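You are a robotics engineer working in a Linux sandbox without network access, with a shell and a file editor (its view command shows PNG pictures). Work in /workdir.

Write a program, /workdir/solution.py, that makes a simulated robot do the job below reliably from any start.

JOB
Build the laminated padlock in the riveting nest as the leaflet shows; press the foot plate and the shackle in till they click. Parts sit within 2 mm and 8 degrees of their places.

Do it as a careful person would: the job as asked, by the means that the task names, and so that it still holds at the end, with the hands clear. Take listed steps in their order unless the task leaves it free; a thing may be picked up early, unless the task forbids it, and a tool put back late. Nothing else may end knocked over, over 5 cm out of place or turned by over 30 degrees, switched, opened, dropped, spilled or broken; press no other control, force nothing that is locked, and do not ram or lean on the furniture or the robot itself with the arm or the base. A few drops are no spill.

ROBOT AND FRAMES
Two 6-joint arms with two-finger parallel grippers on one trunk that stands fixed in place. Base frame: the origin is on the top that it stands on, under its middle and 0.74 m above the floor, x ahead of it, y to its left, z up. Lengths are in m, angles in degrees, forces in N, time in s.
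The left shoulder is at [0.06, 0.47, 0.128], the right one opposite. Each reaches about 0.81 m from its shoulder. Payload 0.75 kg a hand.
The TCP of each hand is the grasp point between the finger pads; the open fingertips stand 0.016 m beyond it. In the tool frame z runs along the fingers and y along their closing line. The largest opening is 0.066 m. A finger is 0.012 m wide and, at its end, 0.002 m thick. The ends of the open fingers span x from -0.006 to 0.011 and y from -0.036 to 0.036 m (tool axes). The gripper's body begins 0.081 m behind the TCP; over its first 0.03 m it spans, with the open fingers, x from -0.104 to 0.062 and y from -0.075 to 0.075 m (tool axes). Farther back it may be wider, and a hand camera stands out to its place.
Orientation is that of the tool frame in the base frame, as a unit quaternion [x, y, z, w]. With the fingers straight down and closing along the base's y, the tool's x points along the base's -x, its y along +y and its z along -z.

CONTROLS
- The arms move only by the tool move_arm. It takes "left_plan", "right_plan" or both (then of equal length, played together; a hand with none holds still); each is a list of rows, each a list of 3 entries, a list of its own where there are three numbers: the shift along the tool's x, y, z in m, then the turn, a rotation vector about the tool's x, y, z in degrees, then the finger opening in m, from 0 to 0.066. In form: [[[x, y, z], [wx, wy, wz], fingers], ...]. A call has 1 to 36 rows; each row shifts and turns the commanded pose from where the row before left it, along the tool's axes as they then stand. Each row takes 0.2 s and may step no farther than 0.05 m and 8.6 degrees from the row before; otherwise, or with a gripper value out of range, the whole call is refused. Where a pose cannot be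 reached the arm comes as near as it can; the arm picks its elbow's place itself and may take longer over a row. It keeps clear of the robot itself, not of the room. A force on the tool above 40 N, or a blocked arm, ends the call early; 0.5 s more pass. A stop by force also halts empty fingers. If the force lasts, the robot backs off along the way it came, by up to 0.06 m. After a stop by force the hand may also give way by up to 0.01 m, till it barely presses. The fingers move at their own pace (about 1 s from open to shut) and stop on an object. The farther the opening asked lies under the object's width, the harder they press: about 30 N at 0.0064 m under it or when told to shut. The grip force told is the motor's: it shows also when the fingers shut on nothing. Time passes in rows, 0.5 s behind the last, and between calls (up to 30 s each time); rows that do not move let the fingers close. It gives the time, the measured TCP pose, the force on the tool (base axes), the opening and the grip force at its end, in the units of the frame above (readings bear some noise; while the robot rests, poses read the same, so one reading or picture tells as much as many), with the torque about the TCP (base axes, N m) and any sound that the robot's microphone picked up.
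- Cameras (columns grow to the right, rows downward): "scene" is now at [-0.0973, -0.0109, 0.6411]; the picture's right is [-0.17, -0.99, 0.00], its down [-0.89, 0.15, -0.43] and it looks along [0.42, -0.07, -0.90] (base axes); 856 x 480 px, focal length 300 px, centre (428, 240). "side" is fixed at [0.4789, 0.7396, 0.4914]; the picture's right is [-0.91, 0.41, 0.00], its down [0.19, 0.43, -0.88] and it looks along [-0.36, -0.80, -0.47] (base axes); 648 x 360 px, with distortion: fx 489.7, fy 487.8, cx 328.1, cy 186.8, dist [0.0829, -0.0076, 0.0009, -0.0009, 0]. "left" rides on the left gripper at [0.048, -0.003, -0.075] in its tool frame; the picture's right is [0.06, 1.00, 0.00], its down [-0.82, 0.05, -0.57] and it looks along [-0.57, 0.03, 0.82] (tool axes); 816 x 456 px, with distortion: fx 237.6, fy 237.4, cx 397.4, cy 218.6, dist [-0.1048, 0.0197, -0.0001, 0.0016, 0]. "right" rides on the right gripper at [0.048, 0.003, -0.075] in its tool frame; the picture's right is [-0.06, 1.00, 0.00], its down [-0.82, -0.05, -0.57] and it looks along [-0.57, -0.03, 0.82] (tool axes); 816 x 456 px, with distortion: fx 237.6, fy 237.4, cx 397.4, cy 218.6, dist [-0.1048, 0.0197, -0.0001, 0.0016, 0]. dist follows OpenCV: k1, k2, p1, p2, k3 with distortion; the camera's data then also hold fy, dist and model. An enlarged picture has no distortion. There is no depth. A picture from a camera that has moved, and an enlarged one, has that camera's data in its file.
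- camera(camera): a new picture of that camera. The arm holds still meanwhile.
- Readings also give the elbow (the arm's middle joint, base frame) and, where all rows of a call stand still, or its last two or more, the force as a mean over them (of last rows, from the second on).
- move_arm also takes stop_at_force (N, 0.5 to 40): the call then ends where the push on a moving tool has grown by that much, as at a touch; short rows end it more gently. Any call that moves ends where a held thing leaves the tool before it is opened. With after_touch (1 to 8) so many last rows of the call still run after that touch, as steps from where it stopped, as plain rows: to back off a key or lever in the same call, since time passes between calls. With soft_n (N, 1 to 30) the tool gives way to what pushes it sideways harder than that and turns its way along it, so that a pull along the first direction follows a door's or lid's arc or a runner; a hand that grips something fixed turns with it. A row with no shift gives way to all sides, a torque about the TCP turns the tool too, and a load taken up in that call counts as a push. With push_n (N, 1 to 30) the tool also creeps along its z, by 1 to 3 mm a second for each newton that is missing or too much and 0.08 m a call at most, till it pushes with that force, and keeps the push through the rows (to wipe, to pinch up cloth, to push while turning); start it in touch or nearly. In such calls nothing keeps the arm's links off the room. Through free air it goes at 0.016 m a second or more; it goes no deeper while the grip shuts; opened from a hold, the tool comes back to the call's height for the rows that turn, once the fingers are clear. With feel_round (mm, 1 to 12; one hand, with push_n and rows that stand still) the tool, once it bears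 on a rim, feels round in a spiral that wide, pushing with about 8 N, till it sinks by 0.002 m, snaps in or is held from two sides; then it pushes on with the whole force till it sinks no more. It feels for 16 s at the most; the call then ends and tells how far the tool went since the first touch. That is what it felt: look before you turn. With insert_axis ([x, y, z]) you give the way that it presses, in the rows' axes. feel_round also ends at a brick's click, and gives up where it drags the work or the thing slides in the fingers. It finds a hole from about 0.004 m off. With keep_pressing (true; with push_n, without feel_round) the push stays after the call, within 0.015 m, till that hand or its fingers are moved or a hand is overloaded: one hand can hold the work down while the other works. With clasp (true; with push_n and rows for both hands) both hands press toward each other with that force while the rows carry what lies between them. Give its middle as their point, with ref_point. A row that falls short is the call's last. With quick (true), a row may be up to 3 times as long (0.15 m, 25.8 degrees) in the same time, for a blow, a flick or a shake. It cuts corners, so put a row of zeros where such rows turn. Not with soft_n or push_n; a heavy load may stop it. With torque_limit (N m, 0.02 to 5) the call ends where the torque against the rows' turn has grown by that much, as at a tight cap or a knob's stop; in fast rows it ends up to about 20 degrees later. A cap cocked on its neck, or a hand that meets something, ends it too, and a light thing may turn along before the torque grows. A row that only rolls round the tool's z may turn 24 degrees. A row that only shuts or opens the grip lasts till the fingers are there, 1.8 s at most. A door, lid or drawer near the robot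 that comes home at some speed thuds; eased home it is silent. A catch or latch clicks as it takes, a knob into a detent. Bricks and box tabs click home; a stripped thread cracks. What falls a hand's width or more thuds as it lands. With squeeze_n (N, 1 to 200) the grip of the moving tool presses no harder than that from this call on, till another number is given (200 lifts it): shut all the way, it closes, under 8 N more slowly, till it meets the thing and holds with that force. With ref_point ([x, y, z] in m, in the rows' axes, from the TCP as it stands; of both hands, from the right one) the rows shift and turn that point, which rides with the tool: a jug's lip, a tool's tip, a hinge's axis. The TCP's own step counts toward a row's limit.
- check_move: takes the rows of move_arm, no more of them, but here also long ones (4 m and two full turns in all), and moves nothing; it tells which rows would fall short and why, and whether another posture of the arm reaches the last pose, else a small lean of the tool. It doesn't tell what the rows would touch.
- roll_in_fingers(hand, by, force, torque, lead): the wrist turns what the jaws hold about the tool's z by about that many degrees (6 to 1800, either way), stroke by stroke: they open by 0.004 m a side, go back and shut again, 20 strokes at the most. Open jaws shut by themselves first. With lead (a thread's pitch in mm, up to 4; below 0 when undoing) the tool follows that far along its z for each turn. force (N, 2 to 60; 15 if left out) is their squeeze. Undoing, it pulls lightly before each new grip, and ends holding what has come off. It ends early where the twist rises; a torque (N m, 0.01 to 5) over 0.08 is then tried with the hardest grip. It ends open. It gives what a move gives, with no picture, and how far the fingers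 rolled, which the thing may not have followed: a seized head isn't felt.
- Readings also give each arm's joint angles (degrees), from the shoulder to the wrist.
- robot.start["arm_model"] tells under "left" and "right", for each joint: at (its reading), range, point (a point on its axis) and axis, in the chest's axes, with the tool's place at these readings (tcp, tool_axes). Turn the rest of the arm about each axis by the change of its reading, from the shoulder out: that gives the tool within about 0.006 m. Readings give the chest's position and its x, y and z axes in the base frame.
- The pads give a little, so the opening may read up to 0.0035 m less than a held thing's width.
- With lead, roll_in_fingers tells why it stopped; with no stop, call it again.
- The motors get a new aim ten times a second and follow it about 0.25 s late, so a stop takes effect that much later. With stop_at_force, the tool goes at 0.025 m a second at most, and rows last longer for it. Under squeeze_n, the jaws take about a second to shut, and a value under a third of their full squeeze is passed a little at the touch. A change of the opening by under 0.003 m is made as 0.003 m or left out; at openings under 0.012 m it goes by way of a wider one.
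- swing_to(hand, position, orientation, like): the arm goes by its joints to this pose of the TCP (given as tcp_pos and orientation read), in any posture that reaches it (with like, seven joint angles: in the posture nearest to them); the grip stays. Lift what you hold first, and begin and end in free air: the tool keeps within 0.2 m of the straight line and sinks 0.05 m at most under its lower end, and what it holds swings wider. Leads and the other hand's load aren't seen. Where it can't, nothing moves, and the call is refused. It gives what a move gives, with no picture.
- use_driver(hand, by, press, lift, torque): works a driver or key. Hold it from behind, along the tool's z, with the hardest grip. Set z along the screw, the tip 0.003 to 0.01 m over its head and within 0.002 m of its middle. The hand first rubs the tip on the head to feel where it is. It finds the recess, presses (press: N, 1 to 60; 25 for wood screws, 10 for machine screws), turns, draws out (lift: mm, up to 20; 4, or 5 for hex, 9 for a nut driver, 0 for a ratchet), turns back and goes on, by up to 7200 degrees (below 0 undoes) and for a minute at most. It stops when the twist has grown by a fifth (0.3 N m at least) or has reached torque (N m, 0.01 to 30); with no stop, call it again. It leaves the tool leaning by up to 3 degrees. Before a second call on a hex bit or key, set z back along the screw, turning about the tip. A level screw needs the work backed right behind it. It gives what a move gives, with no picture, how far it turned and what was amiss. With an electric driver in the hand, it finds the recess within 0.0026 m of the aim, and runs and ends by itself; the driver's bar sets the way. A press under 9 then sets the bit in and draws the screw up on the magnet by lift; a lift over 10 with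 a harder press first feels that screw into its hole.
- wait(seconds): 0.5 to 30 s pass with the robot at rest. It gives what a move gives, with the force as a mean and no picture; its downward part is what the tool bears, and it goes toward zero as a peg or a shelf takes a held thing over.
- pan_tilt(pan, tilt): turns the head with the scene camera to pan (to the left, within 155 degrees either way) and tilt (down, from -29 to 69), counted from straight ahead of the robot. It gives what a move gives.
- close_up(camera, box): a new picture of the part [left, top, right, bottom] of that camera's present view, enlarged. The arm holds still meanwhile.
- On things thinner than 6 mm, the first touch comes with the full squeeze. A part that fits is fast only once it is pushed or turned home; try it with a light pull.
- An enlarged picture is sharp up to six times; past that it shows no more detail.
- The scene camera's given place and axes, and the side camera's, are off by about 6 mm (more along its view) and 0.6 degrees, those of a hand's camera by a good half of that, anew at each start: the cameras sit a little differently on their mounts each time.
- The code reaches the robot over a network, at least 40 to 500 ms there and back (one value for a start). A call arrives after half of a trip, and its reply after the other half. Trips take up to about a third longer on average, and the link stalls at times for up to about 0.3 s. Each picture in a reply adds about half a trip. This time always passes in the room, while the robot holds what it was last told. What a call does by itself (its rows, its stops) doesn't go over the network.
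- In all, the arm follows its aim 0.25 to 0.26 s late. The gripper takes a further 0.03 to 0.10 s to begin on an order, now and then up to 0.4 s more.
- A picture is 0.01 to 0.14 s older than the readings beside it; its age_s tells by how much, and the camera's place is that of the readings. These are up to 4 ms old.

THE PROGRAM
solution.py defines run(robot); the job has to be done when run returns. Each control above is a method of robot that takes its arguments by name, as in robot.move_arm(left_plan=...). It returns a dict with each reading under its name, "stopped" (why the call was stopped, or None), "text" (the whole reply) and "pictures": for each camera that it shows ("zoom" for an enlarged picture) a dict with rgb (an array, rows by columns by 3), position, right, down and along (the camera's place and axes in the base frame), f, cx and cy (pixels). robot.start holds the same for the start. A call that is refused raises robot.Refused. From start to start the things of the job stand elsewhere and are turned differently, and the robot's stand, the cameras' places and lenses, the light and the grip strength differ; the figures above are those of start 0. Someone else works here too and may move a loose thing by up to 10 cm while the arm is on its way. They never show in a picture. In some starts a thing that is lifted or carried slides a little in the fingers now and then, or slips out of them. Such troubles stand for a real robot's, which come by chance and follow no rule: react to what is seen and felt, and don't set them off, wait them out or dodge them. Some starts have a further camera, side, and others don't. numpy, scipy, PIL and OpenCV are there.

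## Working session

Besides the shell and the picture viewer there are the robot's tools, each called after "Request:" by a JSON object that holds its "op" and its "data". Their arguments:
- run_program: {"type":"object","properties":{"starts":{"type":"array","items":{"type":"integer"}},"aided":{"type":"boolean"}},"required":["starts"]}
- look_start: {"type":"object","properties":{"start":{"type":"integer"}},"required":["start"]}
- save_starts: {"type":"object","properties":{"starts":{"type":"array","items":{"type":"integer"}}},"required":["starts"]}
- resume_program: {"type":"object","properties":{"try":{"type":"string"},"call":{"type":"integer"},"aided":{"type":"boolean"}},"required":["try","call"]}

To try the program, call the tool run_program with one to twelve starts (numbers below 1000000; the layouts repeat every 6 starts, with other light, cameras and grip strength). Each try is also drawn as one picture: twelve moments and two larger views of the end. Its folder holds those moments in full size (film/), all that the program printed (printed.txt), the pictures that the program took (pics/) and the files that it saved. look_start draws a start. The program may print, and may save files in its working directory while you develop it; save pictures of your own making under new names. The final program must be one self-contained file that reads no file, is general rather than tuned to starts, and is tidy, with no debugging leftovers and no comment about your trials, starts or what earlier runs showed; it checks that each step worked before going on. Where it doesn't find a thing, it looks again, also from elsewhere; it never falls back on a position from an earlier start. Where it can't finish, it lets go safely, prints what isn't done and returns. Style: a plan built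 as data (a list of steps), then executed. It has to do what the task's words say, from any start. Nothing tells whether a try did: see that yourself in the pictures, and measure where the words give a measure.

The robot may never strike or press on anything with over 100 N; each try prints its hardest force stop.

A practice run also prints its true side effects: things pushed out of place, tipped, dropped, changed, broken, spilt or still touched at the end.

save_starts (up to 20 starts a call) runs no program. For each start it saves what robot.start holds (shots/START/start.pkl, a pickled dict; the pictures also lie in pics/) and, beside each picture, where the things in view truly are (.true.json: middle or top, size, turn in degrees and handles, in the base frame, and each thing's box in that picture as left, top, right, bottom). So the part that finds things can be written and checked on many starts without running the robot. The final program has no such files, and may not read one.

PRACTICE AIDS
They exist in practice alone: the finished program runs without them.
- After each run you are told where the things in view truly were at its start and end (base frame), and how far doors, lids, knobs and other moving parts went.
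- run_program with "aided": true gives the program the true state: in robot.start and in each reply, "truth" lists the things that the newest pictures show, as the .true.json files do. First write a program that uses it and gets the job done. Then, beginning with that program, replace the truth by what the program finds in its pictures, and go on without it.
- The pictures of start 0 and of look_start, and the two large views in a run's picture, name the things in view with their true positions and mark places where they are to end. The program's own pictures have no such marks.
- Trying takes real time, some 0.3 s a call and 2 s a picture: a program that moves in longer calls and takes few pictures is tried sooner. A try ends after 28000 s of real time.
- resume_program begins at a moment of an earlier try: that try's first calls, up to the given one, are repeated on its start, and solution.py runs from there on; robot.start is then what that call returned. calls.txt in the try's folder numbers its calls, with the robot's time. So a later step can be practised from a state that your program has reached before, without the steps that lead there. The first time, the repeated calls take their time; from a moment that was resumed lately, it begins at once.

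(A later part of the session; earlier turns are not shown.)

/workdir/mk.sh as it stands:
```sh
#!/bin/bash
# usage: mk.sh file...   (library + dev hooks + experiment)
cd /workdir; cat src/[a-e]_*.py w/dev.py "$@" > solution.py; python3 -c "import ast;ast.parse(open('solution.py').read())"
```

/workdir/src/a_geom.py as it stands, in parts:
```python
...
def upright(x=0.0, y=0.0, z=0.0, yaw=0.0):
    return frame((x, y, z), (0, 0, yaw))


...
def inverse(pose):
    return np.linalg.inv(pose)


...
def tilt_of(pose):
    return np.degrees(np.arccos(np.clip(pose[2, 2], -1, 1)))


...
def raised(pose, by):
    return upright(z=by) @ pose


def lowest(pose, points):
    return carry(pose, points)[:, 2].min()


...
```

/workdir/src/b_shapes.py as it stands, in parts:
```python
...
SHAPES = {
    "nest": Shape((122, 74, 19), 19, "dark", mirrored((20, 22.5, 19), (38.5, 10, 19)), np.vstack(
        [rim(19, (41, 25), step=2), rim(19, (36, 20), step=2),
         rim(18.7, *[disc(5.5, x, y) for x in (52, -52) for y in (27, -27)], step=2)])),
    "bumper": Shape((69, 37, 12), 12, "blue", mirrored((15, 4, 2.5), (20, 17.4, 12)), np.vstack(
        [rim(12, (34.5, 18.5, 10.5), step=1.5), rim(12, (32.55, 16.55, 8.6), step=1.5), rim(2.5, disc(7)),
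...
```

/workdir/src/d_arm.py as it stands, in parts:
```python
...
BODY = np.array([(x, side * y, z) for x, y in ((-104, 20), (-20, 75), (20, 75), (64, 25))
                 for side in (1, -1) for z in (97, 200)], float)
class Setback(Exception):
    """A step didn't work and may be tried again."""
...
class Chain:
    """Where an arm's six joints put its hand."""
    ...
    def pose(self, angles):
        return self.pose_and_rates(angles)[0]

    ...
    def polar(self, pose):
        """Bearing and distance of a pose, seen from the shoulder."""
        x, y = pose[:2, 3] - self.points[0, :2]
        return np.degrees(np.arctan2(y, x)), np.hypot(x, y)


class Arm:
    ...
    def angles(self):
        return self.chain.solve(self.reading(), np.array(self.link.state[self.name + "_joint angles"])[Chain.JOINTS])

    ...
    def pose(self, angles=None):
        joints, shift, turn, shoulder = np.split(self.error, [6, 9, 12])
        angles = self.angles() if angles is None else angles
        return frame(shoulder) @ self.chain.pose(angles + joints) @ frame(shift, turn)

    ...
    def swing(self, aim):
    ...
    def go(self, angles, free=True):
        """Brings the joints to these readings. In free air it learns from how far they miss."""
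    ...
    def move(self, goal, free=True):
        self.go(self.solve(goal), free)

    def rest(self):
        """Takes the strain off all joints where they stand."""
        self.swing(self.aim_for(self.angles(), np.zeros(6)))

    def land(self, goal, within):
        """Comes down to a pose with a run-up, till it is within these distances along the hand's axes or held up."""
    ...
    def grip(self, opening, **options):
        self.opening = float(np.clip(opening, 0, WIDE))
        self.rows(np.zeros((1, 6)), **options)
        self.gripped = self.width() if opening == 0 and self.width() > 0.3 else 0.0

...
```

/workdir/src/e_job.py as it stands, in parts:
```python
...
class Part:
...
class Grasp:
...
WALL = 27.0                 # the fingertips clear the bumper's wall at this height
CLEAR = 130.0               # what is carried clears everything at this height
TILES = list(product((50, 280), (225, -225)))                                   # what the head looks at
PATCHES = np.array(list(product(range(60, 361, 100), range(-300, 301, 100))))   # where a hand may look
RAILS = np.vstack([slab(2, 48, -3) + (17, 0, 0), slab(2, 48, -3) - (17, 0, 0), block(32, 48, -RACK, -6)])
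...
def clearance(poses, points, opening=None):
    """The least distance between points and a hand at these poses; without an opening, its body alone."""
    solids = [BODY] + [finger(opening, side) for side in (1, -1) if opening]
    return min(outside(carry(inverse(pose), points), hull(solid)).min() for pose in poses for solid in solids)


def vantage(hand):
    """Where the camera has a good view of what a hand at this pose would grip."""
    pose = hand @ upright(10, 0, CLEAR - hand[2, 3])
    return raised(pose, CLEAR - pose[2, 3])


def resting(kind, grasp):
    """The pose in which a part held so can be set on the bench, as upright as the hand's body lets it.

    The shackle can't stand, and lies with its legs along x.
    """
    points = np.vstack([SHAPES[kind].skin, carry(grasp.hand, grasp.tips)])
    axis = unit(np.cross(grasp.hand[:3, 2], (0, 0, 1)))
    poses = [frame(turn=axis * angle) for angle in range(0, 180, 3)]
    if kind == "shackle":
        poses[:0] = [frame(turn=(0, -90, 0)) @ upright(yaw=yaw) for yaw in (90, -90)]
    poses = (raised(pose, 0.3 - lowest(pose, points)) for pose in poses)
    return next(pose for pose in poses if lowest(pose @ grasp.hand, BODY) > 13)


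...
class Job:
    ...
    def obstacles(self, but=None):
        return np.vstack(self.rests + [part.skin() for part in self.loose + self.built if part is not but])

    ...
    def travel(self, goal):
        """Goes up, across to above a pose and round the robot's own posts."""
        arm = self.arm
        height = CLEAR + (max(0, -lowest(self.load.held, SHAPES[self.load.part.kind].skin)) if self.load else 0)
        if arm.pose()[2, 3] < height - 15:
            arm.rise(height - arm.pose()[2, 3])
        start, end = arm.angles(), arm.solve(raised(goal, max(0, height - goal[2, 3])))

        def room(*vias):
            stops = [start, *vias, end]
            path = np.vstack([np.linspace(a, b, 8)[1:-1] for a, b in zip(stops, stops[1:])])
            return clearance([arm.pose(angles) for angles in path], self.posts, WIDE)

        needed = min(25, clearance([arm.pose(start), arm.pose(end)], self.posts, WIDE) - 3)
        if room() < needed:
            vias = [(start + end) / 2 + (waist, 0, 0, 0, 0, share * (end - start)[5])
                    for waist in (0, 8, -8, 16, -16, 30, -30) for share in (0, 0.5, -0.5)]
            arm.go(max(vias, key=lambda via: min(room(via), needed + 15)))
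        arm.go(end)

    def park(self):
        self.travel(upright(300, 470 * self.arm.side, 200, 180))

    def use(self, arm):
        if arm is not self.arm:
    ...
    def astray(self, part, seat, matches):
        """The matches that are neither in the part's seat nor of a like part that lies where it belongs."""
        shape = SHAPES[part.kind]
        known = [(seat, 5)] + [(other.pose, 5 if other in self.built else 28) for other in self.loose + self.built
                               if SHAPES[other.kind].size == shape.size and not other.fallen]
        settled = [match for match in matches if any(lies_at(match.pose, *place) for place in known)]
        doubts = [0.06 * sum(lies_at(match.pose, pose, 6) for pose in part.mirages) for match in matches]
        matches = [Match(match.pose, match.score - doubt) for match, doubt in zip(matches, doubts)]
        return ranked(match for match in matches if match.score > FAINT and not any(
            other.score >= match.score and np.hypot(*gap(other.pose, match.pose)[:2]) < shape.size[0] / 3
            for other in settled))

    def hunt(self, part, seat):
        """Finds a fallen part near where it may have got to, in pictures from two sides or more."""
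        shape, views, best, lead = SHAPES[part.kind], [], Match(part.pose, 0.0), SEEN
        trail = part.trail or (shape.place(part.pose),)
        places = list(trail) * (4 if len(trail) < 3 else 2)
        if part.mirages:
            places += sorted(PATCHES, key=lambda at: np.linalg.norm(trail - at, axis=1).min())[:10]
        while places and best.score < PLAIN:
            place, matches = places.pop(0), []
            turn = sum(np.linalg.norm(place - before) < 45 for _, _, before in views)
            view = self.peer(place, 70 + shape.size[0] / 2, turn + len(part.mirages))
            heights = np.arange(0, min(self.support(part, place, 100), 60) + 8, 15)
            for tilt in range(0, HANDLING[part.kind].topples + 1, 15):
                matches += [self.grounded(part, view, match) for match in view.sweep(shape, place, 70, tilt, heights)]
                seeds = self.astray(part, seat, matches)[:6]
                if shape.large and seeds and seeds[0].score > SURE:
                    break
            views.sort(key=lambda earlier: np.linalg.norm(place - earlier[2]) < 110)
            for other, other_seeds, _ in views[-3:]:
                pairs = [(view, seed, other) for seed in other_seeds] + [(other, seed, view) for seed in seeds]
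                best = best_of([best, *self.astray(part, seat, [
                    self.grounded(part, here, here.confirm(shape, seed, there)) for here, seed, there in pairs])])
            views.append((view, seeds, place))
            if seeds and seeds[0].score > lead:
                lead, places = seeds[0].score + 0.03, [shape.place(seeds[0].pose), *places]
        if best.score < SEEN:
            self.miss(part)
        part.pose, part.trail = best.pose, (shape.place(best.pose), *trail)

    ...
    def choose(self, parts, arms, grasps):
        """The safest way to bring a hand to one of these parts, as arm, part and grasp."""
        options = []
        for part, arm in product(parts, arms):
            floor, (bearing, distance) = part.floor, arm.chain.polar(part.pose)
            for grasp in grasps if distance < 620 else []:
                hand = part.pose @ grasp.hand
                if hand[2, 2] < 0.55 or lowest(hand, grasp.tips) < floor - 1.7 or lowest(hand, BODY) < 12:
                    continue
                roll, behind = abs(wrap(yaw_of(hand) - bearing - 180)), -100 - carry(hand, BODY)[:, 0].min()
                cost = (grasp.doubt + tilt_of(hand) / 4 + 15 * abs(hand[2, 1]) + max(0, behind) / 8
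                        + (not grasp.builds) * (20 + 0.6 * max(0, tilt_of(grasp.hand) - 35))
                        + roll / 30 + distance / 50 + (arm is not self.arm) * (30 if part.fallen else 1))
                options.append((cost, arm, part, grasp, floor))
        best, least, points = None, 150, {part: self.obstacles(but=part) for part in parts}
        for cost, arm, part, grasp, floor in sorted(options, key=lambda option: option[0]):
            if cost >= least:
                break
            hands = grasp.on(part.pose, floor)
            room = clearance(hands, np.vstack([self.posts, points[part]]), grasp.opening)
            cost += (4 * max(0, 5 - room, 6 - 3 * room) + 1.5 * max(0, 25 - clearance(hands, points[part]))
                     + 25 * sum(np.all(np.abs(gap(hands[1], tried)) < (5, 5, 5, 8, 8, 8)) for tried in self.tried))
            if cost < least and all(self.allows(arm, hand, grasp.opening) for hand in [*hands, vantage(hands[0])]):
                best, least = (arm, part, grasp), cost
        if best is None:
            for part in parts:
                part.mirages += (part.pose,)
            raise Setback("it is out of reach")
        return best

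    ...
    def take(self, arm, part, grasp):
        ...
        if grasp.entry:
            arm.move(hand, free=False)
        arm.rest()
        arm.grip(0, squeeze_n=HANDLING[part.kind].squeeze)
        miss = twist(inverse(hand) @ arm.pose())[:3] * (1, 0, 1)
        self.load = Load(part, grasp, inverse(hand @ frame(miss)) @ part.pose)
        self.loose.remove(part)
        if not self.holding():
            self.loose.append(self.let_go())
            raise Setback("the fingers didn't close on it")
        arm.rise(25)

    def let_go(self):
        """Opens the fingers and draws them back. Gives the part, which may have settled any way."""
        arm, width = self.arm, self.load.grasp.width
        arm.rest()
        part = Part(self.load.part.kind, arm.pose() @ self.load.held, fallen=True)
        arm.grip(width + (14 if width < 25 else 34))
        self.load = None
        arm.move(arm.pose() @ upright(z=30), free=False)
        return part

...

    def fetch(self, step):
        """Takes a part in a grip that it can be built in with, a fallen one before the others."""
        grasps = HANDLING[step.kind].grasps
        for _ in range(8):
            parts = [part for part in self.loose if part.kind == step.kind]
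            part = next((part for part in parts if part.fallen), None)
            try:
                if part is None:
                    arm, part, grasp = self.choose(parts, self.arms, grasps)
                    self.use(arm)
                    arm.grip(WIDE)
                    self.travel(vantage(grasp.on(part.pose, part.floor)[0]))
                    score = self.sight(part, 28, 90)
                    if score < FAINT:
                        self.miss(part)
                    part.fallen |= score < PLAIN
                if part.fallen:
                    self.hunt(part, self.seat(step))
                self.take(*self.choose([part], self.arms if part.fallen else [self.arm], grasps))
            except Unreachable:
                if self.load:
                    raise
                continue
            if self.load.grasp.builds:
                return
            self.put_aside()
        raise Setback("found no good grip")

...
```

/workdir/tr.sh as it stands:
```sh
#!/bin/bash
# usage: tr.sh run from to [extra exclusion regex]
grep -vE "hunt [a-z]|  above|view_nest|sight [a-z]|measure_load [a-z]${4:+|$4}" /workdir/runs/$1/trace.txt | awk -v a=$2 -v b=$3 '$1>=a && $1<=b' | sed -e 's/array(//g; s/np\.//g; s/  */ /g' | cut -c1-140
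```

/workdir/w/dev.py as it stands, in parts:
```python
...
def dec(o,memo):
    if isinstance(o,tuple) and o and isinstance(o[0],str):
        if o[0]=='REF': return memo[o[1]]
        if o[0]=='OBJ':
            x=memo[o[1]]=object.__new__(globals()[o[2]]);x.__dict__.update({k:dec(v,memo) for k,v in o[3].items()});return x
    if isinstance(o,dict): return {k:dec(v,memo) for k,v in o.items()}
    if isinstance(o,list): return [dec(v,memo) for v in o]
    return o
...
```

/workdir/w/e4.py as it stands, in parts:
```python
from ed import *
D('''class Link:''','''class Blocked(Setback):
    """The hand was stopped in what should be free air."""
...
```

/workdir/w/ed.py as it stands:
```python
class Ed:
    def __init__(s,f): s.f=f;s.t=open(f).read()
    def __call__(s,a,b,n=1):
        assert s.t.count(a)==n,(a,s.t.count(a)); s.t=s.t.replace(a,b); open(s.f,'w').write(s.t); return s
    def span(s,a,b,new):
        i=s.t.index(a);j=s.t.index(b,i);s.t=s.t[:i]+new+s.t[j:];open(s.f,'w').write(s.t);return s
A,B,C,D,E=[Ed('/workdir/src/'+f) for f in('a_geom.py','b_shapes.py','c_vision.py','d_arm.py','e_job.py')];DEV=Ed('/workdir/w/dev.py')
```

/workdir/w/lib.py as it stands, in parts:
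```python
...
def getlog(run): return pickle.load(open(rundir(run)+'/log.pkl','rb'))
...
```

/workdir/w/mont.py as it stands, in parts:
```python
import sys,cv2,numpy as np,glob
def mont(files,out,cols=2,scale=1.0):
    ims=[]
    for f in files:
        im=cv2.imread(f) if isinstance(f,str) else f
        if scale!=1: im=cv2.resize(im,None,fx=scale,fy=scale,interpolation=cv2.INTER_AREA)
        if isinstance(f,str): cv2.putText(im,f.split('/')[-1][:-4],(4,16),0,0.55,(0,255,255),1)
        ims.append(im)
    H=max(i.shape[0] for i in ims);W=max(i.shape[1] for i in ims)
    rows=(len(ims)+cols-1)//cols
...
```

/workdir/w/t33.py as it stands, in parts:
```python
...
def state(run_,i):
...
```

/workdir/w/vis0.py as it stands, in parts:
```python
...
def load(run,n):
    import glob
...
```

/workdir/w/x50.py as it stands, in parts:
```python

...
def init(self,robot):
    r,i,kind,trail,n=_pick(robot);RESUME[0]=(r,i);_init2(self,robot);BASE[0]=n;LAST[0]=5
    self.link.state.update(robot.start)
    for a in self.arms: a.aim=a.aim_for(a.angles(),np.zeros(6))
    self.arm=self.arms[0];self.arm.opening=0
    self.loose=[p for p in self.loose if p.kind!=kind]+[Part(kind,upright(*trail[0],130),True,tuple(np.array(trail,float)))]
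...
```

Request:
{"op": "resume_program", "data": {"try": "043_start52", "call": 114, "aided": true}}

```text
start 52: the program ran to its end; ended at 2347 s after 345 calls; force stops 0; side effects: none; picture: runs/046_start52/film.png
truly, at the start (base frame, m): padlock bumper middle [0.178, 0.21, 0.006], turned 103.0 degrees; bore plate middle [0.093, -0.311, 0.02], turned -143.0 degrees; bore plate middle [0.059, -0.26, 0.02], turned -148.0 degrees; bore plate middle [0.024, -0.208, 0.02], turned -145.0 degrees; bore plate middle [-0.01, -0.157, 0.02], turned -149.0 degrees; latch plate middle [0.193, -0.344, 0.02], turned 162.0 degrees; latch plate middle [0.215, -0.286, 0.02], turned 157.0 degrees; latch plate middle [0.238, -0.228, 0.02], turned 160.0 degrees; shackle plate middle [0.26, -0.171, 0.02], turned 156.0 degrees; shackle plate middle [0.283, -0.113, 0.02], turned 162.0 degrees; padlock core middle [0.108, 0.18, 0.011], turned 121.0 degrees; padlock cam middle [0.066, 0.114, 0.006], turned 118.0 degrees; locking dog middle [0.049, 0.288, 0.006], turned 70.0 degrees; locking dog middle [-0.013, 0.369, 0.006], turned 106.0 degrees; riveted foot plate middle [0.226, 0.299, 0.022], turned 87.0 degrees; padlock shackle middle [0.017, 0.197, 0.043], turned 76.0 degrees
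truly, at the end (base frame, m): padlock bumper middle [0.105, 0.005, 0.02], turned 90.0 degrees; bore plate middle [0.136, -0.182, 0.002], turned -106.0 degrees; bore plate middle [0.059, -0.26, 0.02], turned -148.0 degrees; bore plate middle [0.024, -0.208, 0.02], turned -145.0 degrees; bore plate middle [-0.01, -0.157, 0.02], turned -149.0 degrees; latch plate middle [0.193, -0.344, 0.02], turned 162.0 degrees; latch plate middle [0.215, -0.286, 0.02], turned 157.0 degrees; latch plate middle [0.238, -0.228, 0.02], turned 160.0 degrees; shackle plate middle [0.26, -0.171, 0.02], turned 156.0 degrees; shackle plate middle [0.283, -0.113, 0.02], turned 162.0 degrees; padlock core middle [0.108, 0.18, 0.011], turned 121.0 degrees; padlock cam middle [0.066, 0.114, 0.006], turned 118.0 degrees; locking dog middle [0.049, 0.288, 0.006], turned 70.0 degrees; locking dog middle [-0.013, 0.369, 0.006], turned 106.0 degrees; riveted foot plate middle [0.254, 0.041, 0.014], turned 96.0 degrees; padlock shackle middle [0.017, 0.197, 0.043], turned 76.0 degrees
restored clock 198.2 222.7
put foot plate: it can't be made out from close by
put foot plate: the fingers didn't close on it
put foot plate: the fingers didn't close on it
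put foot plate: the fingers didn't close on it
put foot plate: the fingers didn't close on it
put foot plate: the fingers didn't close on it
put foot plate: the fingers didn't close on it
put foot plate: the fingers didn't close on it
Not done: put foot plate, press foot plate, put bore plate, put bore plate, put core, put bore plate, put bore plate, put latch plate, put cam, put dog, put dog, put latch plate, put latch plate, put shackle plate, put shackle plate, put shackle, press shackle, clear
```

Request:
{"op": "resume_program", "data": {"try": "043_start48", "call": 141, "aided": true}}

```text
start 48: the program ran to its end; ended at 629 s after 53 calls; force stops 0; side effects: pad foot is still touched; picture: runs/047_start48/film.png
truly, at the start (base frame, m): padlock bumper middle [0.198, 0.227, 0.006], turned 78.0 degrees; bore plate middle [0.025, -0.305, 0.02], turned 175.0 degrees; bore plate middle [0.034, -0.244, 0.02], turned 170.0 degrees; bore plate middle [0.043, -0.182, 0.02], turned 173.0 degrees; bore plate middle [0.052, -0.121, 0.02], turned 169.0 degrees; latch plate middle [0.26, -0.254, 0.02], turned -167.0 degrees; latch plate middle [0.25, -0.193, 0.02], turned -172.0 degrees; latch plate middle [0.24, -0.132, 0.02], turned -169.0 degrees; shackle plate middle [0.229, -0.071, 0.02], turned -173.0 degrees; shackle plate middle [0.219, -0.01, 0.02], turned -167.0 degrees; padlock core middle [0.198, 0.064, 0.011], turned 108.0 degrees; padlock cam middle [0.106, 0.221, 0.006], turned 103.0 degrees; locking dog middle [0.159, 0.305, 0.006], turned 73.0 degrees; locking dog middle [0.028, 0.297, 0.006], turned 61.0 degrees; riveted foot plate middle [0.304, 0.237, 0.022], turned 111.0 degrees; padlock shackle middle [0.025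, 0.144, 0.043], turned 77.0 degrees
truly, at the end (base frame, m): padlock bumper middle [0.102, 0.005, 0.022], turned 93.0 degrees; bore plate middle [0.025, -0.305, 0.02], turned 175.0 degrees; bore plate middle [0.034, -0.244, 0.02], turned 170.0 degrees; bore plate middle [0.043, -0.182, 0.02], turned 173.0 degrees; bore plate middle [0.052, -0.121, 0.02], turned 169.0 degrees; latch plate middle [0.26, -0.254, 0.02], turned -167.0 degrees; latch plate middle [0.25, -0.193, 0.02], turned -172.0 degrees; latch plate middle [0.24, -0.132, 0.02], turned -169.0 degrees; shackle plate middle [0.229, -0.071, 0.02], turned -173.0 degrees; shackle plate middle [0.219, -0.01, 0.02], turned -167.0 degrees; padlock core middle [0.198, 0.064, 0.011], turned 108.0 degrees; padlock cam middle [0.106, 0.221, 0.006], turned 103.0 degrees; locking dog middle [0.159, 0.305, 0.006], turned 73.0 degrees; locking dog middle [0.028, 0.297, 0.006], turned 61.0 degrees; riveted foot plate middle [0.163, 0.003, 0.044], turned 85.0 degrees; padlock shackle middle [0.025, 0.144, 0.043], turned 77.0 degrees
restored clock 210.7 236.5
put foot plate: it is out of reach
put foot plate: it is out of reach
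put foot plate: it is out of reach
put foot plate: it is out of reach
put foot plate: it is out of reach
put foot plate: it is out of reach
put foot plate: it is out of reach
put foot plate: it is out of reach
Not done: put foot plate, press foot plate, put bore plate, put bore plate, put core, put bore plate, put bore plate, put latch plate, put cam, put dog, put dog, put latch plate, put latch plate, put shackle plate, put shackle plate, put shackle, press shackle, clear
```

```bash
cd /workdir; for r in 045_start50 047_start48; do echo "== $r"; ./tr.sh $r 0 9999 "confirm|survey|HEARD|shake|find_seat|calibrate" | uniq | head -14; done; echo == 046;  ./tr.sh 046_start52 0 330 "confirm|HEARD|shake|find_seat|calibrate" | head -40
```

```text
== 045_start50
52 STEP 2 put bumper 14 t=94 cpu=1
55 inspect bumper 0.53 [ 0.5 -0.2 -2.8 0.3 -0.5 0.3]
62 hunt ('bumper', [177.2, 164.2, 12. ]), 'tilt 178')
62 TAKE left bumper [177.2 164.2 12. ] r327 roll5 lean24 side0 rel154 w 37 False doubt 0 body 70 room 26
66 sight ('bumper', '0.96', [177.3, 163.4, 13.4]), True)
69 land [-0.5 -0.3 0.5]
78 land [ 0.1 -0.2 -0.4]
82 put_aside ([160. , 240. , 36.7]), 'tilt 104')
89 hunt ('bumper', [133.4, 260.2, 12.7]), 'tilt 179')
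89 TAKE left bumper [133.4 260.2 12.7] r207 roll-142 lean48 side0 rel132 w 37 False doubt 0 body 30 room 29
93 sight ('bumper', '0.63', [134. , 259.9, 13.3]), True_)
96 land [-0.8 -0.4 -0.1]
100 SETBACK it found no way there; nothing moved
100 REFUSED swing_to it found no way there; nothing moved
== 047_start48
141 STEP 3 put foot plate 16.5 t=236 cpu=1
145 inspect foot plate 0.42 [ 0. 0.9 -0.4 -0.6 0.6 1.4]
180 hunt ('foot plate', [139.7, 2.6, 35. ]), 'tilt 118')
180 TAKE left foot plate [139.7 2.6 35. ] r480 roll75 lean-30 side-3 rel88 w 54.5 False doubt 4 body 48 room 14
184 sight ('foot plate', '0.82', [143.6, 2.1, 32.1]), True)
191 land [ 0.1 0.4 -0.1]
194 SETBACK it is out of reach
194 SETBACK tried too often
== 046
114 STEP 3 put foot plate 16.5 t=222 cpu=1
119 inspect foot plate 0.54 [0.8 0.2 7.4 0.2 0.2 0.1]
150 hunt ('foot plate', [137. , 20.6, 26.6]), 'tilt 90')
150 TAKE left foot plate [137. 20.6 26.6] r451 roll85 lean2 side13 rel88 w 54.5 False doubt 4 body 74 room 6
154 sight ('foot plate', '0.17', [137. , 20.6, 26.6]), True)
154 SETBACK it can't be made out from close by
163 inspect foot plate 0.46 [ 0. 0.9 4. -1.3 0.3 0. ]
240 hunt ('foot plate', [ -2.3, -150.8, 21.6]), 'tilt 1')
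240 TAKE right foot plate [ -2.3 -150.8 21.6] r325 roll-1 lean0 side1 rel0 w 58.4 True doubt 0 body 117 room 20
245 sight ('foot plate', '0.62', [ -8.1, -152.7, 18.8]), True)
248 land [ 0. -0.1 -0.1]
250 holding NO 0.0
253 SETBACK the fingers didn't close on it
275 hunt ('foot plate', [ 26.9, -204.1, 19.2]), 'tilt 0')
275 TAKE right foot plate [ 26.9 -204.1 19.2] r267 roll6 lean0 side0 rel0 w 58.4 True doubt 0 body 113 room 19
279 sight ('foot plate', '0.62', [ 26.7, -204.2, 19.4]), True)
284 land [-0.1 -0.6 0.3]
286 holding NO 0.0
289 SETBACK the fingers didn't close on it
301 hunt ('foot plate', [ 61.4, -256.9, 19.5]), 'tilt 3')
301 TAKE right foot plate [ 61.4 -256.9 19.5] r211 roll10 lean3 side0 rel0 w 58.4 True doubt 0 body 108 room 18
305 sight ('foot plate', '0.61', [ 61.3, -256.6, 20.1]), True)
308 land [-0.1 -0. 0.3]
310 holding NO 0.0
313 SETBACK the fingers didn't close on it
325 hunt ('foot plate', [ 96. , -308.6, 19.8]), 'tilt 2')
325 TAKE right foot plate [ 96. -308.6 19.8] r164 roll28 lean2 side0 rel0 w 58.4 True doubt 0 body 115 room 19
329 sight ('foot plate', '0.62', [ 95.6, -308.6, 19.5]), True)
```

```bash
cd /workdir/w && cat > t56.py <<'EOF'
from lib import *
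exec(open('/workdir/w/dev.py').read().split("STATES={}")[0].split("Setback.__init__=setback")[1])
import collections
for run in sorted(glob.glob('/workdir/runs/03[79]*'))+sorted(glob.glob('/workdir/runs/04[235]*')):
    if 'REFUSED' not in open(run+'/trace.txt').read(): continue
    D=getlog(run);job=dec(pickle.loads(D['states'][max(D['states'])][1]),{});n=0;last=None
    msgs=[l.strip() for l in open(run+'/trace.txt') if 'REFUSED' in l];k=0
    for l in D['log']:
        if l['t']=='call': job.link.state.update(l['r']);n+=1
        if l['t']=='refused':
            k+=1
            if last==n: continue
            last=n;arm=job.arms[l['kw']['hand']=='right'];q0=arm.angles();q1=np.array(l['kw']['like'])[Chain.JOINTS]
            P=[arm.chain.pose(q) for q in np.linspace(q0,q1,12)]
            print(run[-11:],msgs[k-1][:70],'\n  ',np.round(q0),np.round(q1),np.round(P[0][:3,3]),np.round(P[-1][:3,3]),'minz %d'%min(p[2,3] for p in P),'clear %d'%clearance(P,job.posts,40))
EOF
python3 t56.py
```

```text
037_start36 111 REFUSED swing_to it found no way there; nothing moved 
   [116. -20. 149.  -8.  58. -49.] [115. -18. 150.  -8.  54. -50.] [  15. -312.   29.] [  16. -311.   17.] minz 16 clear 5
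037_start42 268 REFUSED swing_to it found no way there; nothing moved 
   [115. -20. 149.  -8.  57. -49.] [114. -19. 151.  -8.  53. -50.] [  17. -312.   28.] [  17. -313.   16.] minz 16 clear 4
037_start45 410 REFUSED swing_to it found no way there; nothing moved 
   [ 42. -23. 152.   1.  60.  -0.] [ 41. -21. 154.   0.  58.   1.] [ 154. -380.   24.] [ 153. -387.   14.] minz 13 clear 10
037_start45 419 REFUSED swing_to it found no way there; nothing moved 
   [ 41. -22. 153.   1.  59.  -0.] [ 42. -20. 154.   0.  56.   2.] [ 154. -383.   19.] [ 153. -385.    8.] minz 8 clear 11
037_start45 600 REFUSED swing_to it found no way there; nothing moved 
   [ 83. -24. 154.  -1.  53.  -5.] [ 82. -29. 157.  -1.  54.  -7.] [ 80. 320.  19.] [ 80. 339.  20.] minz 19 clear 7
037_start46 385 REFUSED swing_to it found no way there; nothing moved 
   [131. -20. 152.   1.  59.  -4.] [130. -18. 154.   2.  54.  -7.] [-28. 374.  17.] [-29. 374.   5.] minz 4 clear 2
037_start46 420 REFUSED swing_to it found no way there; nothing moved 
   [128. -34. 137.   3.  86. -11.] [129. -23. 153.   3.  59. -10.] [-34. 367. 130.] [-30. 372.  22.] minz 22 clear 0
039_start48 151 REFUSED swing_to it found no way there; nothing moved 
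   [116. -20. 149.  -9.  58. -48.] [115. -18. 151.  -8.  54. -50.] [  17. -312.   28.] [  16. -312.   17.] minz 16 clear 5
039_start48 271 REFUSED swing_to it found no way there; nothing moved 
   [116. -20. 149.  -9.  58. -48.] [115. -18. 151.  -8.  54. -50.] [  17. -313.   29.] [  16. -313.   16.] minz 16 clear 5
039_start48 280 REFUSED swing_to it found no way there; nothing moved 
   [103. -27. 150.   3.  57. -69.] [104. -25. 151.   2.  53. -67.] [  15. -309.   43.] [  17. -309.   30.] minz 29 clear 4
039_start51 465 REFUSED swing_to it found no way there; nothing moved 
   [ 41. -24. 153.   2.  60.  -2.] [ 40. -23. 155.   2.  56.  -2.] [ 154. -381.   24.] [ 153. -385.   12.] minz 11 clear 9
039_start52 417 REFUSED swing_to it found no way there; nothing moved 
   [130. -20. 152.   2.  59.  -5.] [130. -19. 154.   3.  54.  -7.] [-29. 374.  16.] [-29. 374.   5.] minz 4 clear 1
039_start54 273 REFUSED swing_to it found no way there; nothing moved 
   [116. -20. 149.  -9.  57. -48.] [115. -18. 151.  -8.  54. -50.] [  17. -313.   28.] [  16. -312.   16.] minz 16 clear 4
039_start57 398 REFUSED swing_to it found no way there; nothing moved 
   [ 42. -22. 152.   1.  60.  -0.] [ 42. -20. 153.   0.  57.   3.] [ 157. -378.   24.] [ 156. -384.   13.] minz 12 clear 14
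039_start57 563 REFUSED swing_to it found no way there; nothing moved 
   [ 83. -24. 154.  -1.  53.  -6.] [ 82. -29. 157.  -1.  54.  -7.] [ 81. 320.  20.] [ 81. 340.  20.] minz 19 clear 7
042_start48 300 REFUSED swing_to it found no way there; nothing moved 
   [116. -20. 149.  -9.  58. -48.] [115. -18. 151.  -8.  54. -50.] [  17. -312.   28.] [  16. -313.   16.] minz 16 clear 4
042_start48 544 REFUSED swing_to it found no way there; nothing moved 
   [ 89. -20. 153.  -1.  59.  -7.] [ 88. -18. 155.  -0.  55.  -9.] [ 66. 343.  16.] [ 65. 343.   4.] minz 3 clear 10
042_start51 608 REFUSED swing_to it found no way there; nothing moved 
   [ 41. -30. 156.   2.  58.  -4.] [ 40. -28. 157.   2.  54.  -2.] [ 155. -380.   27.] [ 156. -383.   16.] minz 15 clear 8
042_start51 730 REFUSED swing_to it found no way there; nothing moved 
   [ 83. -24. 154.  -1.  52.  -6.] [ 82. -30. 157.  -0.  54.  -7.] [ 80. 320.  19.] [ 80. 339.  20.] minz 18 clear 7
043_start51 633 REFUSED swing_to it found no way there; nothing moved 
   [ 83. -24. 154.  -1.  53.  -6.] [ 82. -30. 157.   0.  54.  -8.] [ 80. 320.  19.] [ 80. 338.  20.] minz 18 clear 7
045_start50 100 REFUSED swing_to it found no way there; nothing moved 
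   [  55.    3.  114.   19.  109. -161.] [ 52.  19.  87.  12. 114.  19.] [116. 273. 146.] [212. 205. 151.] minz 146 clear 83
```

```bash
cd /workdir && cat > w/x51.py <<'EOF'

def _run(robot):
    RESUME[0]=('045_start50',2);job=Job(robot);job.link.state.update(robot.start);arm=job.arms[0];arm.opening=0
    q0=arm.angles();q1=np.array([52,19,87,12,114,19.])
    def t(q):
        try: arm.swing(np.array(q,float));return 'ok'
        except Setback as e: return 'NO '+str(e)[:14]
    for f in (1,.2,.4,.6,.8,1): print(f,np.round(q0+f*(q1-q0)),t(q0+f*(q1-q0)))
    for roll in (-150,-90,-45,0,45,90,150):
        out=[]
        t((40,10,70,0,70,roll))
        for p in (100,106,112,118):
            r=t((40,10,70,0,p,roll));out.append(r)
            if r!='ok': break
        print(roll,out)
    print(arm.chain.low,arm.chain.high)
EOF
./mk.sh w/x51.py; tail -3 runs/045_start50/calls.txt; grep -c . runs/045_start50/calls.txt
```

```text
98 273.0 s move_arm
99 274.1 s swing_to
100 275.8 s swing_to
100
```

Request:
{"op": "resume_program", "data": {"try": "045_start50", "call": 100}}

```text
start 50: the program ran to its end; ended at 331 s after 41 calls; force stops 0; side effects: pad bumper is still touched; picture: runs/048_start50/film.png
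truly, at the start (base frame, m): padlock bumper middle [0.133, 0.219, 0.006], turned 98.0 degrees; bore plate middle [0.064, -0.29, 0.02], turned -175.0 degrees; bore plate middle [0.062, -0.228, 0.02], turned 180.0 degrees; bore plate middle [0.06, -0.166, 0.02], turned -177.0 degrees; bore plate middle [0.058, -0.104, 0.02], turned 179.0 degrees; latch plate middle [0.297, -0.214, 0.02], turned -168.0 degrees; latch plate middle [0.287, -0.152, 0.02], turned -173.0 degrees; latch plate middle [0.277, -0.091, 0.02], turned -170.0 degrees; shackle plate middle [0.267, -0.03, 0.02], turned -174.0 degrees; shackle plate middle [0.257, 0.031, 0.02], turned -168.0 degrees; padlock core middle [0.26, 0.101, 0.011], turned 120.0 degrees; padlock cam middle [0.259, 0.23, 0.006], turned 105.0 degrees; locking dog middle [0.178, 0.323, 0.006], turned 46.0 degrees; locking dog middle [0.258, 0.306, 0.006], turned 121.0 degrees; riveted foot plate middle [0.345, 0.295, 0.022], turned 101.0 degrees; padlock shackle middle [0.003, 0.201, 0.043], turned 74.0 degrees
truly, at the end (base frame, m): padlock bumper middle [0.33, 0.232, 0.258], turned 114.0 degrees; bore plate middle [0.064, -0.29, 0.02], turned -175.0 degrees; bore plate middle [0.062, -0.228, 0.02], turned 180.0 degrees; bore plate middle [0.06, -0.166, 0.02], turned -177.0 degrees; bore plate middle [0.058, -0.104, 0.02], turned 179.0 degrees; latch plate middle [0.297, -0.214, 0.02], turned -168.0 degrees; latch plate middle [0.287, -0.152, 0.02], turned -173.0 degrees; latch plate middle [0.277, -0.091, 0.02], turned -170.0 degrees; shackle plate middle [0.267, -0.03, 0.02], turned -174.0 degrees; shackle plate middle [0.257, 0.031, 0.02], turned -168.0 degrees; padlock core middle [0.26, 0.101, 0.011], turned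 120.0 degrees; padlock cam middle [0.259, 0.23, 0.006], turned 105.0 degrees; locking dog middle [0.178, 0.323, 0.006], turned 46.0 degrees; locking dog middle [0.258, 0.306, 0.006], turned 121.0 degrees; riveted foot plate middle [0.345, 0.295, 0.022], turned 101.0 degrees; padlock shackle middle [0.003, 0.201, 0.043], turned 74.0 degrees
restored clock 94.7 275.8
1 [ 52.  19.  87.  12. 114.  19.] NO it found no wa
0.2 [  55.    6.  109.   18.  110. -125.] ok
0.4 [ 54.   9. 103.  16. 111. -89.] ok
0.6 [ 53.  13.  98.  15. 112. -53.] ok
0.8 [ 53.  16.  92.  13. 113. -17.] ok
1 [ 52.  19.  87.  12. 114.  19.] ok
-150 ['ok', 'ok', 'ok', 'ok']
-90 ['ok', 'ok', 'ok', 'ok']
-45 ['ok', 'ok', 'ok', 'ok']
0 ['ok', 'ok', 'ok', 'ok']
45 ['ok', 'ok', 'ok', 'ok']
90 ['ok', 'ok', 'ok', 'ok']
150 ['ok', 'ok', 'ok', 'ok']
[-175. -104.    2. -175. -105. -175.] [175.  70. 178. 175. 126. 175.]
```

```bash
cd /workdir/w && python3 - <<'EOF'
from ed import *
E('''            arm.go(max(vias, key=lambda via: min(room(via), needed + 15)))
        arm.go(end)
''','''            arm.go(max(vias, key=lambda via: min(room(via), needed + 15)))
        try:
            arm.go(end)
        except Unreachable:     # short swings may find a way where a long one doesn't
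            for angles in np.linspace(arm.angles(), end, 6)[1:]:
                arm.go(angles)
''')
E('''if SHAPES[other.kind].size == shape.size and not other.fallen]''','''if SHAPES[other.kind].size[:2] == shape.size[:2] and not other.fallen]''')
E('''.min())[:10]''','''.min())[:16]''')
E('''    return next(pose for pose in poses if lowest(pose @ grasp.hand, BODY) > 13)''',
  '''    return next(pose for pose in poses if lowest(pose @ grasp.hand, BODY) > 13 and tilt_of(pose @ grasp.hand) < LEAN)''')
E('''if hand[2, 2] < 0.55 or lowest''','''if tilt_of(hand) > LEAN or lowest''')
E('''CLEAR = 130.0               # what is carried clears everything at this height
''','''CLEAR = 130.0               # what is carried clears everything at this height
LEAN = 58.5                 # the most that a hand leans to take or set down a part
''')
E('''            self.loose.append(self.let_go())
            raise Setback("the fingers didn't close on it")''','''            self.let_go()
            raise Setback("the fingers didn't close on it")''')
E('''            self.loose.append(self.let_go())
            pose = self.inspect''','''            self.let_go()
            pose = self.inspect''')
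E.span('''    def let_go(self):''','''    def fetch(self, step):''','''    def let_go(self, part=None):
        """Opens the fingers and draws them back. Unless the part is given as it lies, it may have settled any way."""
        arm, width = self.arm, self.load.grasp.width
        arm.rest()
        self.loose.append(part or Part(self.load.part.kind, arm.pose() @ self.load.held, fallen=True))
        self.load = None
        arm.grip(width + (14 if width < 25 else 34))
        arm.move(arm.pose() @ upright(z=30), free=False)

    def free_spots(self, kind, grasp):
        """Ways in which a part held so can lie on the bench with room round it."""
        points, side = np.vstack([self.posts, self.obstacles()])[:, :2], self.arm.side
        places = sorted(product(range(140, 281, 20), range(side * 80, side * 321, side * 20)), key=lambda at: (
            np.hypot(at[0] - 200, at[1] - side * 200) / 20 - min(np.linalg.norm(points - at, axis=1).min(), 75)))
        pose, yaws = resting(kind, grasp), (120, 150, 210, 240) if kind == "shackle" else range(0, 360, 30)
        return [Part(kind, upright(*place, yaw=self.arm.chain.polar(upright(*place))[0] + yaw) @ pose)
                for place in places[:5] for yaw in yaws]

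    def set_down(self, part, run_in):
        """Lays the load down as this part lies, coming straight down for the last stretch."""
        goal = part.pose @ inverse(self.load.held)
        self.tried.append(goal)
        self.travel(vantage(goal))
        with suppress(Blocked):
            self.arm.land(raised(goal, run_in), (1, 1, 1))
            self.arm.move(goal, free=False)
        self.tried.pop()
        self.let_go(Part(part.kind, part.pose, fallen=tilt_of(part.pose) > 4))

    def put_aside(self):
        """Sets the load down on the bench. A standing shackle, and what finds no place, goes back where it was."""
        part, grasp = self.load.part, Grasp(inverse(self.load.held), self.load.grasp.width)
        for _ in range(0 if part.kind == "shackle" and tilt_of(part.pose) < 10 else 4):
            with suppress(Unreachable, NoWay):
                return self.set_down(self.choose(self.free_spots(part.kind, grasp), [self.arm], [grasp])[1], 3)
        return self.set_down(part, 22)

''')
E('''raise Setback("it is out of reach")''','''raise NoWay("it is out of reach")''')
D('''class Blocked(Setback):''','''class NoWay(Setback):
    """None of the known grips can be brought to a part."""


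class Blocked(Setback):''')
EOF
cd ..; ./mk.sh w/x50.py; grep -n "def upright" -A3 src/a_geom.py
```

```text
29:def upright(x=0.0, y=0.0, z=0.0, yaw=0.0):
30-    return frame((x, y, z), (0, 0, yaw))
31-
32-
```

Request:
{"op": "resume_program", "data": {"try": "043_start50", "call": 52, "aided": true}}

```text
start 50: the program ran to its end; ended at 629 s after 212 calls; force stops 0; side effects: none; picture: runs/049_start50/film.png
truly, at the start (base frame, m): padlock bumper middle [0.133, 0.219, 0.006], turned 98.0 degrees; bore plate middle [0.064, -0.29, 0.02], turned -175.0 degrees; bore plate middle [0.062, -0.228, 0.02], turned 180.0 degrees; bore plate middle [0.06, -0.166, 0.02], turned -177.0 degrees; bore plate middle [0.058, -0.104, 0.02], turned 179.0 degrees; latch plate middle [0.297, -0.214, 0.02], turned -168.0 degrees; latch plate middle [0.287, -0.152, 0.02], turned -173.0 degrees; latch plate middle [0.277, -0.091, 0.02], turned -170.0 degrees; shackle plate middle [0.267, -0.03, 0.02], turned -174.0 degrees; shackle plate middle [0.257, 0.031, 0.02], turned -168.0 degrees; padlock core middle [0.26, 0.101, 0.011], turned 120.0 degrees; padlock cam middle [0.259, 0.23, 0.006], turned 105.0 degrees; locking dog middle [0.178, 0.323, 0.006], turned 46.0 degrees; locking dog middle [0.258, 0.306, 0.006], turned 121.0 degrees; riveted foot plate middle [0.345, 0.295, 0.022], turned 101.0 degrees; padlock shackle middle [0.003, 0.201, 0.043], turned 74.0 degrees
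truly, at the end (base frame, m): padlock bumper middle [0.155, 0.055, 0.02], turned 90.0 degrees; bore plate middle [0.155, 0.055, 0.023], turned -90.0 degrees; bore plate middle [0.062, -0.228, 0.02], turned 180.0 degrees; bore plate middle [0.06, -0.166, 0.02], turned -177.0 degrees; bore plate middle [0.058, -0.104, 0.02], turned 179.0 degrees; latch plate middle [0.297, -0.214, 0.02], turned -168.0 degrees; latch plate middle [0.287, -0.152, 0.02], turned -173.0 degrees; latch plate middle [0.277, -0.091, 0.02], turned -170.0 degrees; shackle plate middle [0.267, -0.03, 0.02], turned -174.0 degrees; shackle plate middle [0.257, 0.031, 0.02], turned -168.0 degrees; padlock core middle [0.26, 0.101, 0.011], turned 120.0 degrees; padlock cam middle [0.259, 0.23, 0.006], turned 105.0 degrees; locking dog middle [0.178, 0.323, 0.006], turned 46.0 degrees; locking dog middle [0.258, 0.306, 0.006], turned 121.0 degrees; riveted foot plate middle [0.155, 0.055, 0.038], turned 90.0 degrees; padlock shackle middle [0.003, 0.201, 0.043], turned 74.0 degrees
restored clock 67.3 94.7
The padlock is built.
```

Request:
{"op": "resume_program", "data": {"try": "043_start48", "call": 141, "aided": true}}

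```text
start 48: the program ran to its end; ended at 845 s after 166 calls; force stops 0; side effects: none; picture: runs/050_start48/film.png
truly, at the start (base frame, m): padlock bumper middle [0.198, 0.227, 0.006], turned 78.0 degrees; bore plate middle [0.025, -0.305, 0.02], turned 175.0 degrees; bore plate middle [0.034, -0.244, 0.02], turned 170.0 degrees; bore plate middle [0.043, -0.182, 0.02], turned 173.0 degrees; bore plate middle [0.052, -0.121, 0.02], turned 169.0 degrees; latch plate middle [0.26, -0.254, 0.02], turned -167.0 degrees; latch plate middle [0.25, -0.193, 0.02], turned -172.0 degrees; latch plate middle [0.24, -0.132, 0.02], turned -169.0 degrees; shackle plate middle [0.229, -0.071, 0.02], turned -173.0 degrees; shackle plate middle [0.219, -0.01, 0.02], turned -167.0 degrees; padlock core middle [0.198, 0.064, 0.011], turned 108.0 degrees; padlock cam middle [0.106, 0.221, 0.006], turned 103.0 degrees; locking dog middle [0.159, 0.305, 0.006], turned 73.0 degrees; locking dog middle [0.028, 0.297, 0.006], turned 61.0 degrees; riveted foot plate middle [0.304, 0.237, 0.022], turned 111.0 degrees; padlock shackle middle [0.025, 0.144, 0.043], turned 77.0 degrees
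truly, at the end (base frame, m): padlock bumper middle [0.105, 0.005, 0.02], turned 90.0 degrees; bore plate middle [0.025, -0.305, 0.02], turned 175.0 degrees; bore plate middle [0.105, 0.005, 0.023], turned 90.0 degrees; bore plate middle [0.043, -0.182, 0.02], turned 173.0 degrees; bore plate middle [0.052, -0.121, 0.02], turned 169.0 degrees; latch plate middle [0.26, -0.254, 0.02], turned -167.0 degrees; latch plate middle [0.25, -0.193, 0.02], turned -172.0 degrees; latch plate middle [0.24, -0.132, 0.02], turned -169.0 degrees; shackle plate middle [0.229, -0.071, 0.02], turned -173.0 degrees; shackle plate middle [0.219, -0.01, 0.02], turned -167.0 degrees; padlock core middle [0.198, 0.064, 0.011], turned 108.0 degrees; padlock cam middle [0.106, 0.221, 0.006], turned 103.0 degrees; locking dog middle [0.159, 0.305, 0.006], turned 73.0 degrees; locking dog middle [0.028, 0.297, 0.006], turned 61.0 degrees; riveted foot plate middle [0.105, 0.005, 0.038], turned 90.0 degrees; padlock shackle middle [0.025, 0.144, 0.043], turned 77.0 degrees
restored clock 210.7 236.5
put foot plate: it is out of reach
The padlock is built.
```

```bash
cd /workdir/w && python3 - <<'EOF'
from ed import *
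E('''Part(part.kind, part.pose, fallen=tilt_of(part.pose) > 4))''','''Part(part.kind, part.pose, part.fallen or tilt_of(part.pose) > 4))''')
EOF
cd ..; sed -i 's/LAST\[0\]=5/LAST[0]=4/' w/x50.py; ./mk.sh w/x50.py
```

```text
(no output)
```

Request:
{"op": "resume_program", "data": {"try": "043_start52", "call": 114, "aided": true}}

```text
start 52: the program ran to its end; ended at 1608 s after 208 calls; force stops 0; side effects: none; picture: runs/051_start52/film.png
truly, at the start (base frame, m): padlock bumper middle [0.178, 0.21, 0.006], turned 103.0 degrees; bore plate middle [0.093, -0.311, 0.02], turned -143.0 degrees; bore plate middle [0.059, -0.26, 0.02], turned -148.0 degrees; bore plate middle [0.024, -0.208, 0.02], turned -145.0 degrees; bore plate middle [-0.01, -0.157, 0.02], turned -149.0 degrees; latch plate middle [0.193, -0.344, 0.02], turned 162.0 degrees; latch plate middle [0.215, -0.286, 0.02], turned 157.0 degrees; latch plate middle [0.238, -0.228, 0.02], turned 160.0 degrees; shackle plate middle [0.26, -0.171, 0.02], turned 156.0 degrees; shackle plate middle [0.283, -0.113, 0.02], turned 162.0 degrees; padlock core middle [0.108, 0.18, 0.011], turned 121.0 degrees; padlock cam middle [0.066, 0.114, 0.006], turned 118.0 degrees; locking dog middle [0.049, 0.288, 0.006], turned 70.0 degrees; locking dog middle [-0.013, 0.369, 0.006], turned 106.0 degrees; riveted foot plate middle [0.226, 0.299, 0.022], turned 87.0 degrees; padlock shackle middle [0.017, 0.197, 0.043], turned 76.0 degrees
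truly, at the end (base frame, m): padlock bumper middle [0.105, 0.005, 0.02], turned 90.0 degrees; bore plate middle [0.093, -0.311, 0.02], turned -143.0 degrees; bore plate middle [0.059, -0.26, 0.02], turned -148.0 degrees; bore plate middle [0.024, -0.208, 0.02], turned -145.0 degrees; bore plate middle [-0.01, -0.157, 0.02], turned -149.0 degrees; latch plate middle [0.193, -0.344, 0.02], turned 162.0 degrees; latch plate middle [0.215, -0.286, 0.02], turned 157.0 degrees; latch plate middle [0.238, -0.228, 0.02], turned 160.0 degrees; shackle plate middle [0.26, -0.171, 0.02], turned 156.0 degrees; shackle plate middle [0.283, -0.113, 0.02], turned 162.0 degrees; padlock core middle [0.108, 0.18, 0.011], turned 121.0 degrees; padlock cam middle [0.066, 0.114, 0.006], turned 118.0 degrees; locking dog middle [0.049, 0.288, 0.006], turned 70.0 degrees; locking dog middle [-0.013, 0.369, 0.006], turned 106.0 degrees; riveted foot plate middle [0.105, 0.005, 0.038], turned 90.0 degrees; padlock shackle middle [0.017, 0.197, 0.043], turned 76.0 degrees
restored clock 198.2 222.7
put foot plate: it can't be made out from close by
put foot plate: it can't be made out from close by
The padlock is built.
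```

```bash
cd /workdir && ./mk.sh && rm -rf old/src_052 && cp -r src old/src_052 && df -h /workdir | tail -1 && du -sh runs
```

```text
/dev/vda        252G  4.1G   78G   5% /
2.5G	runs
```

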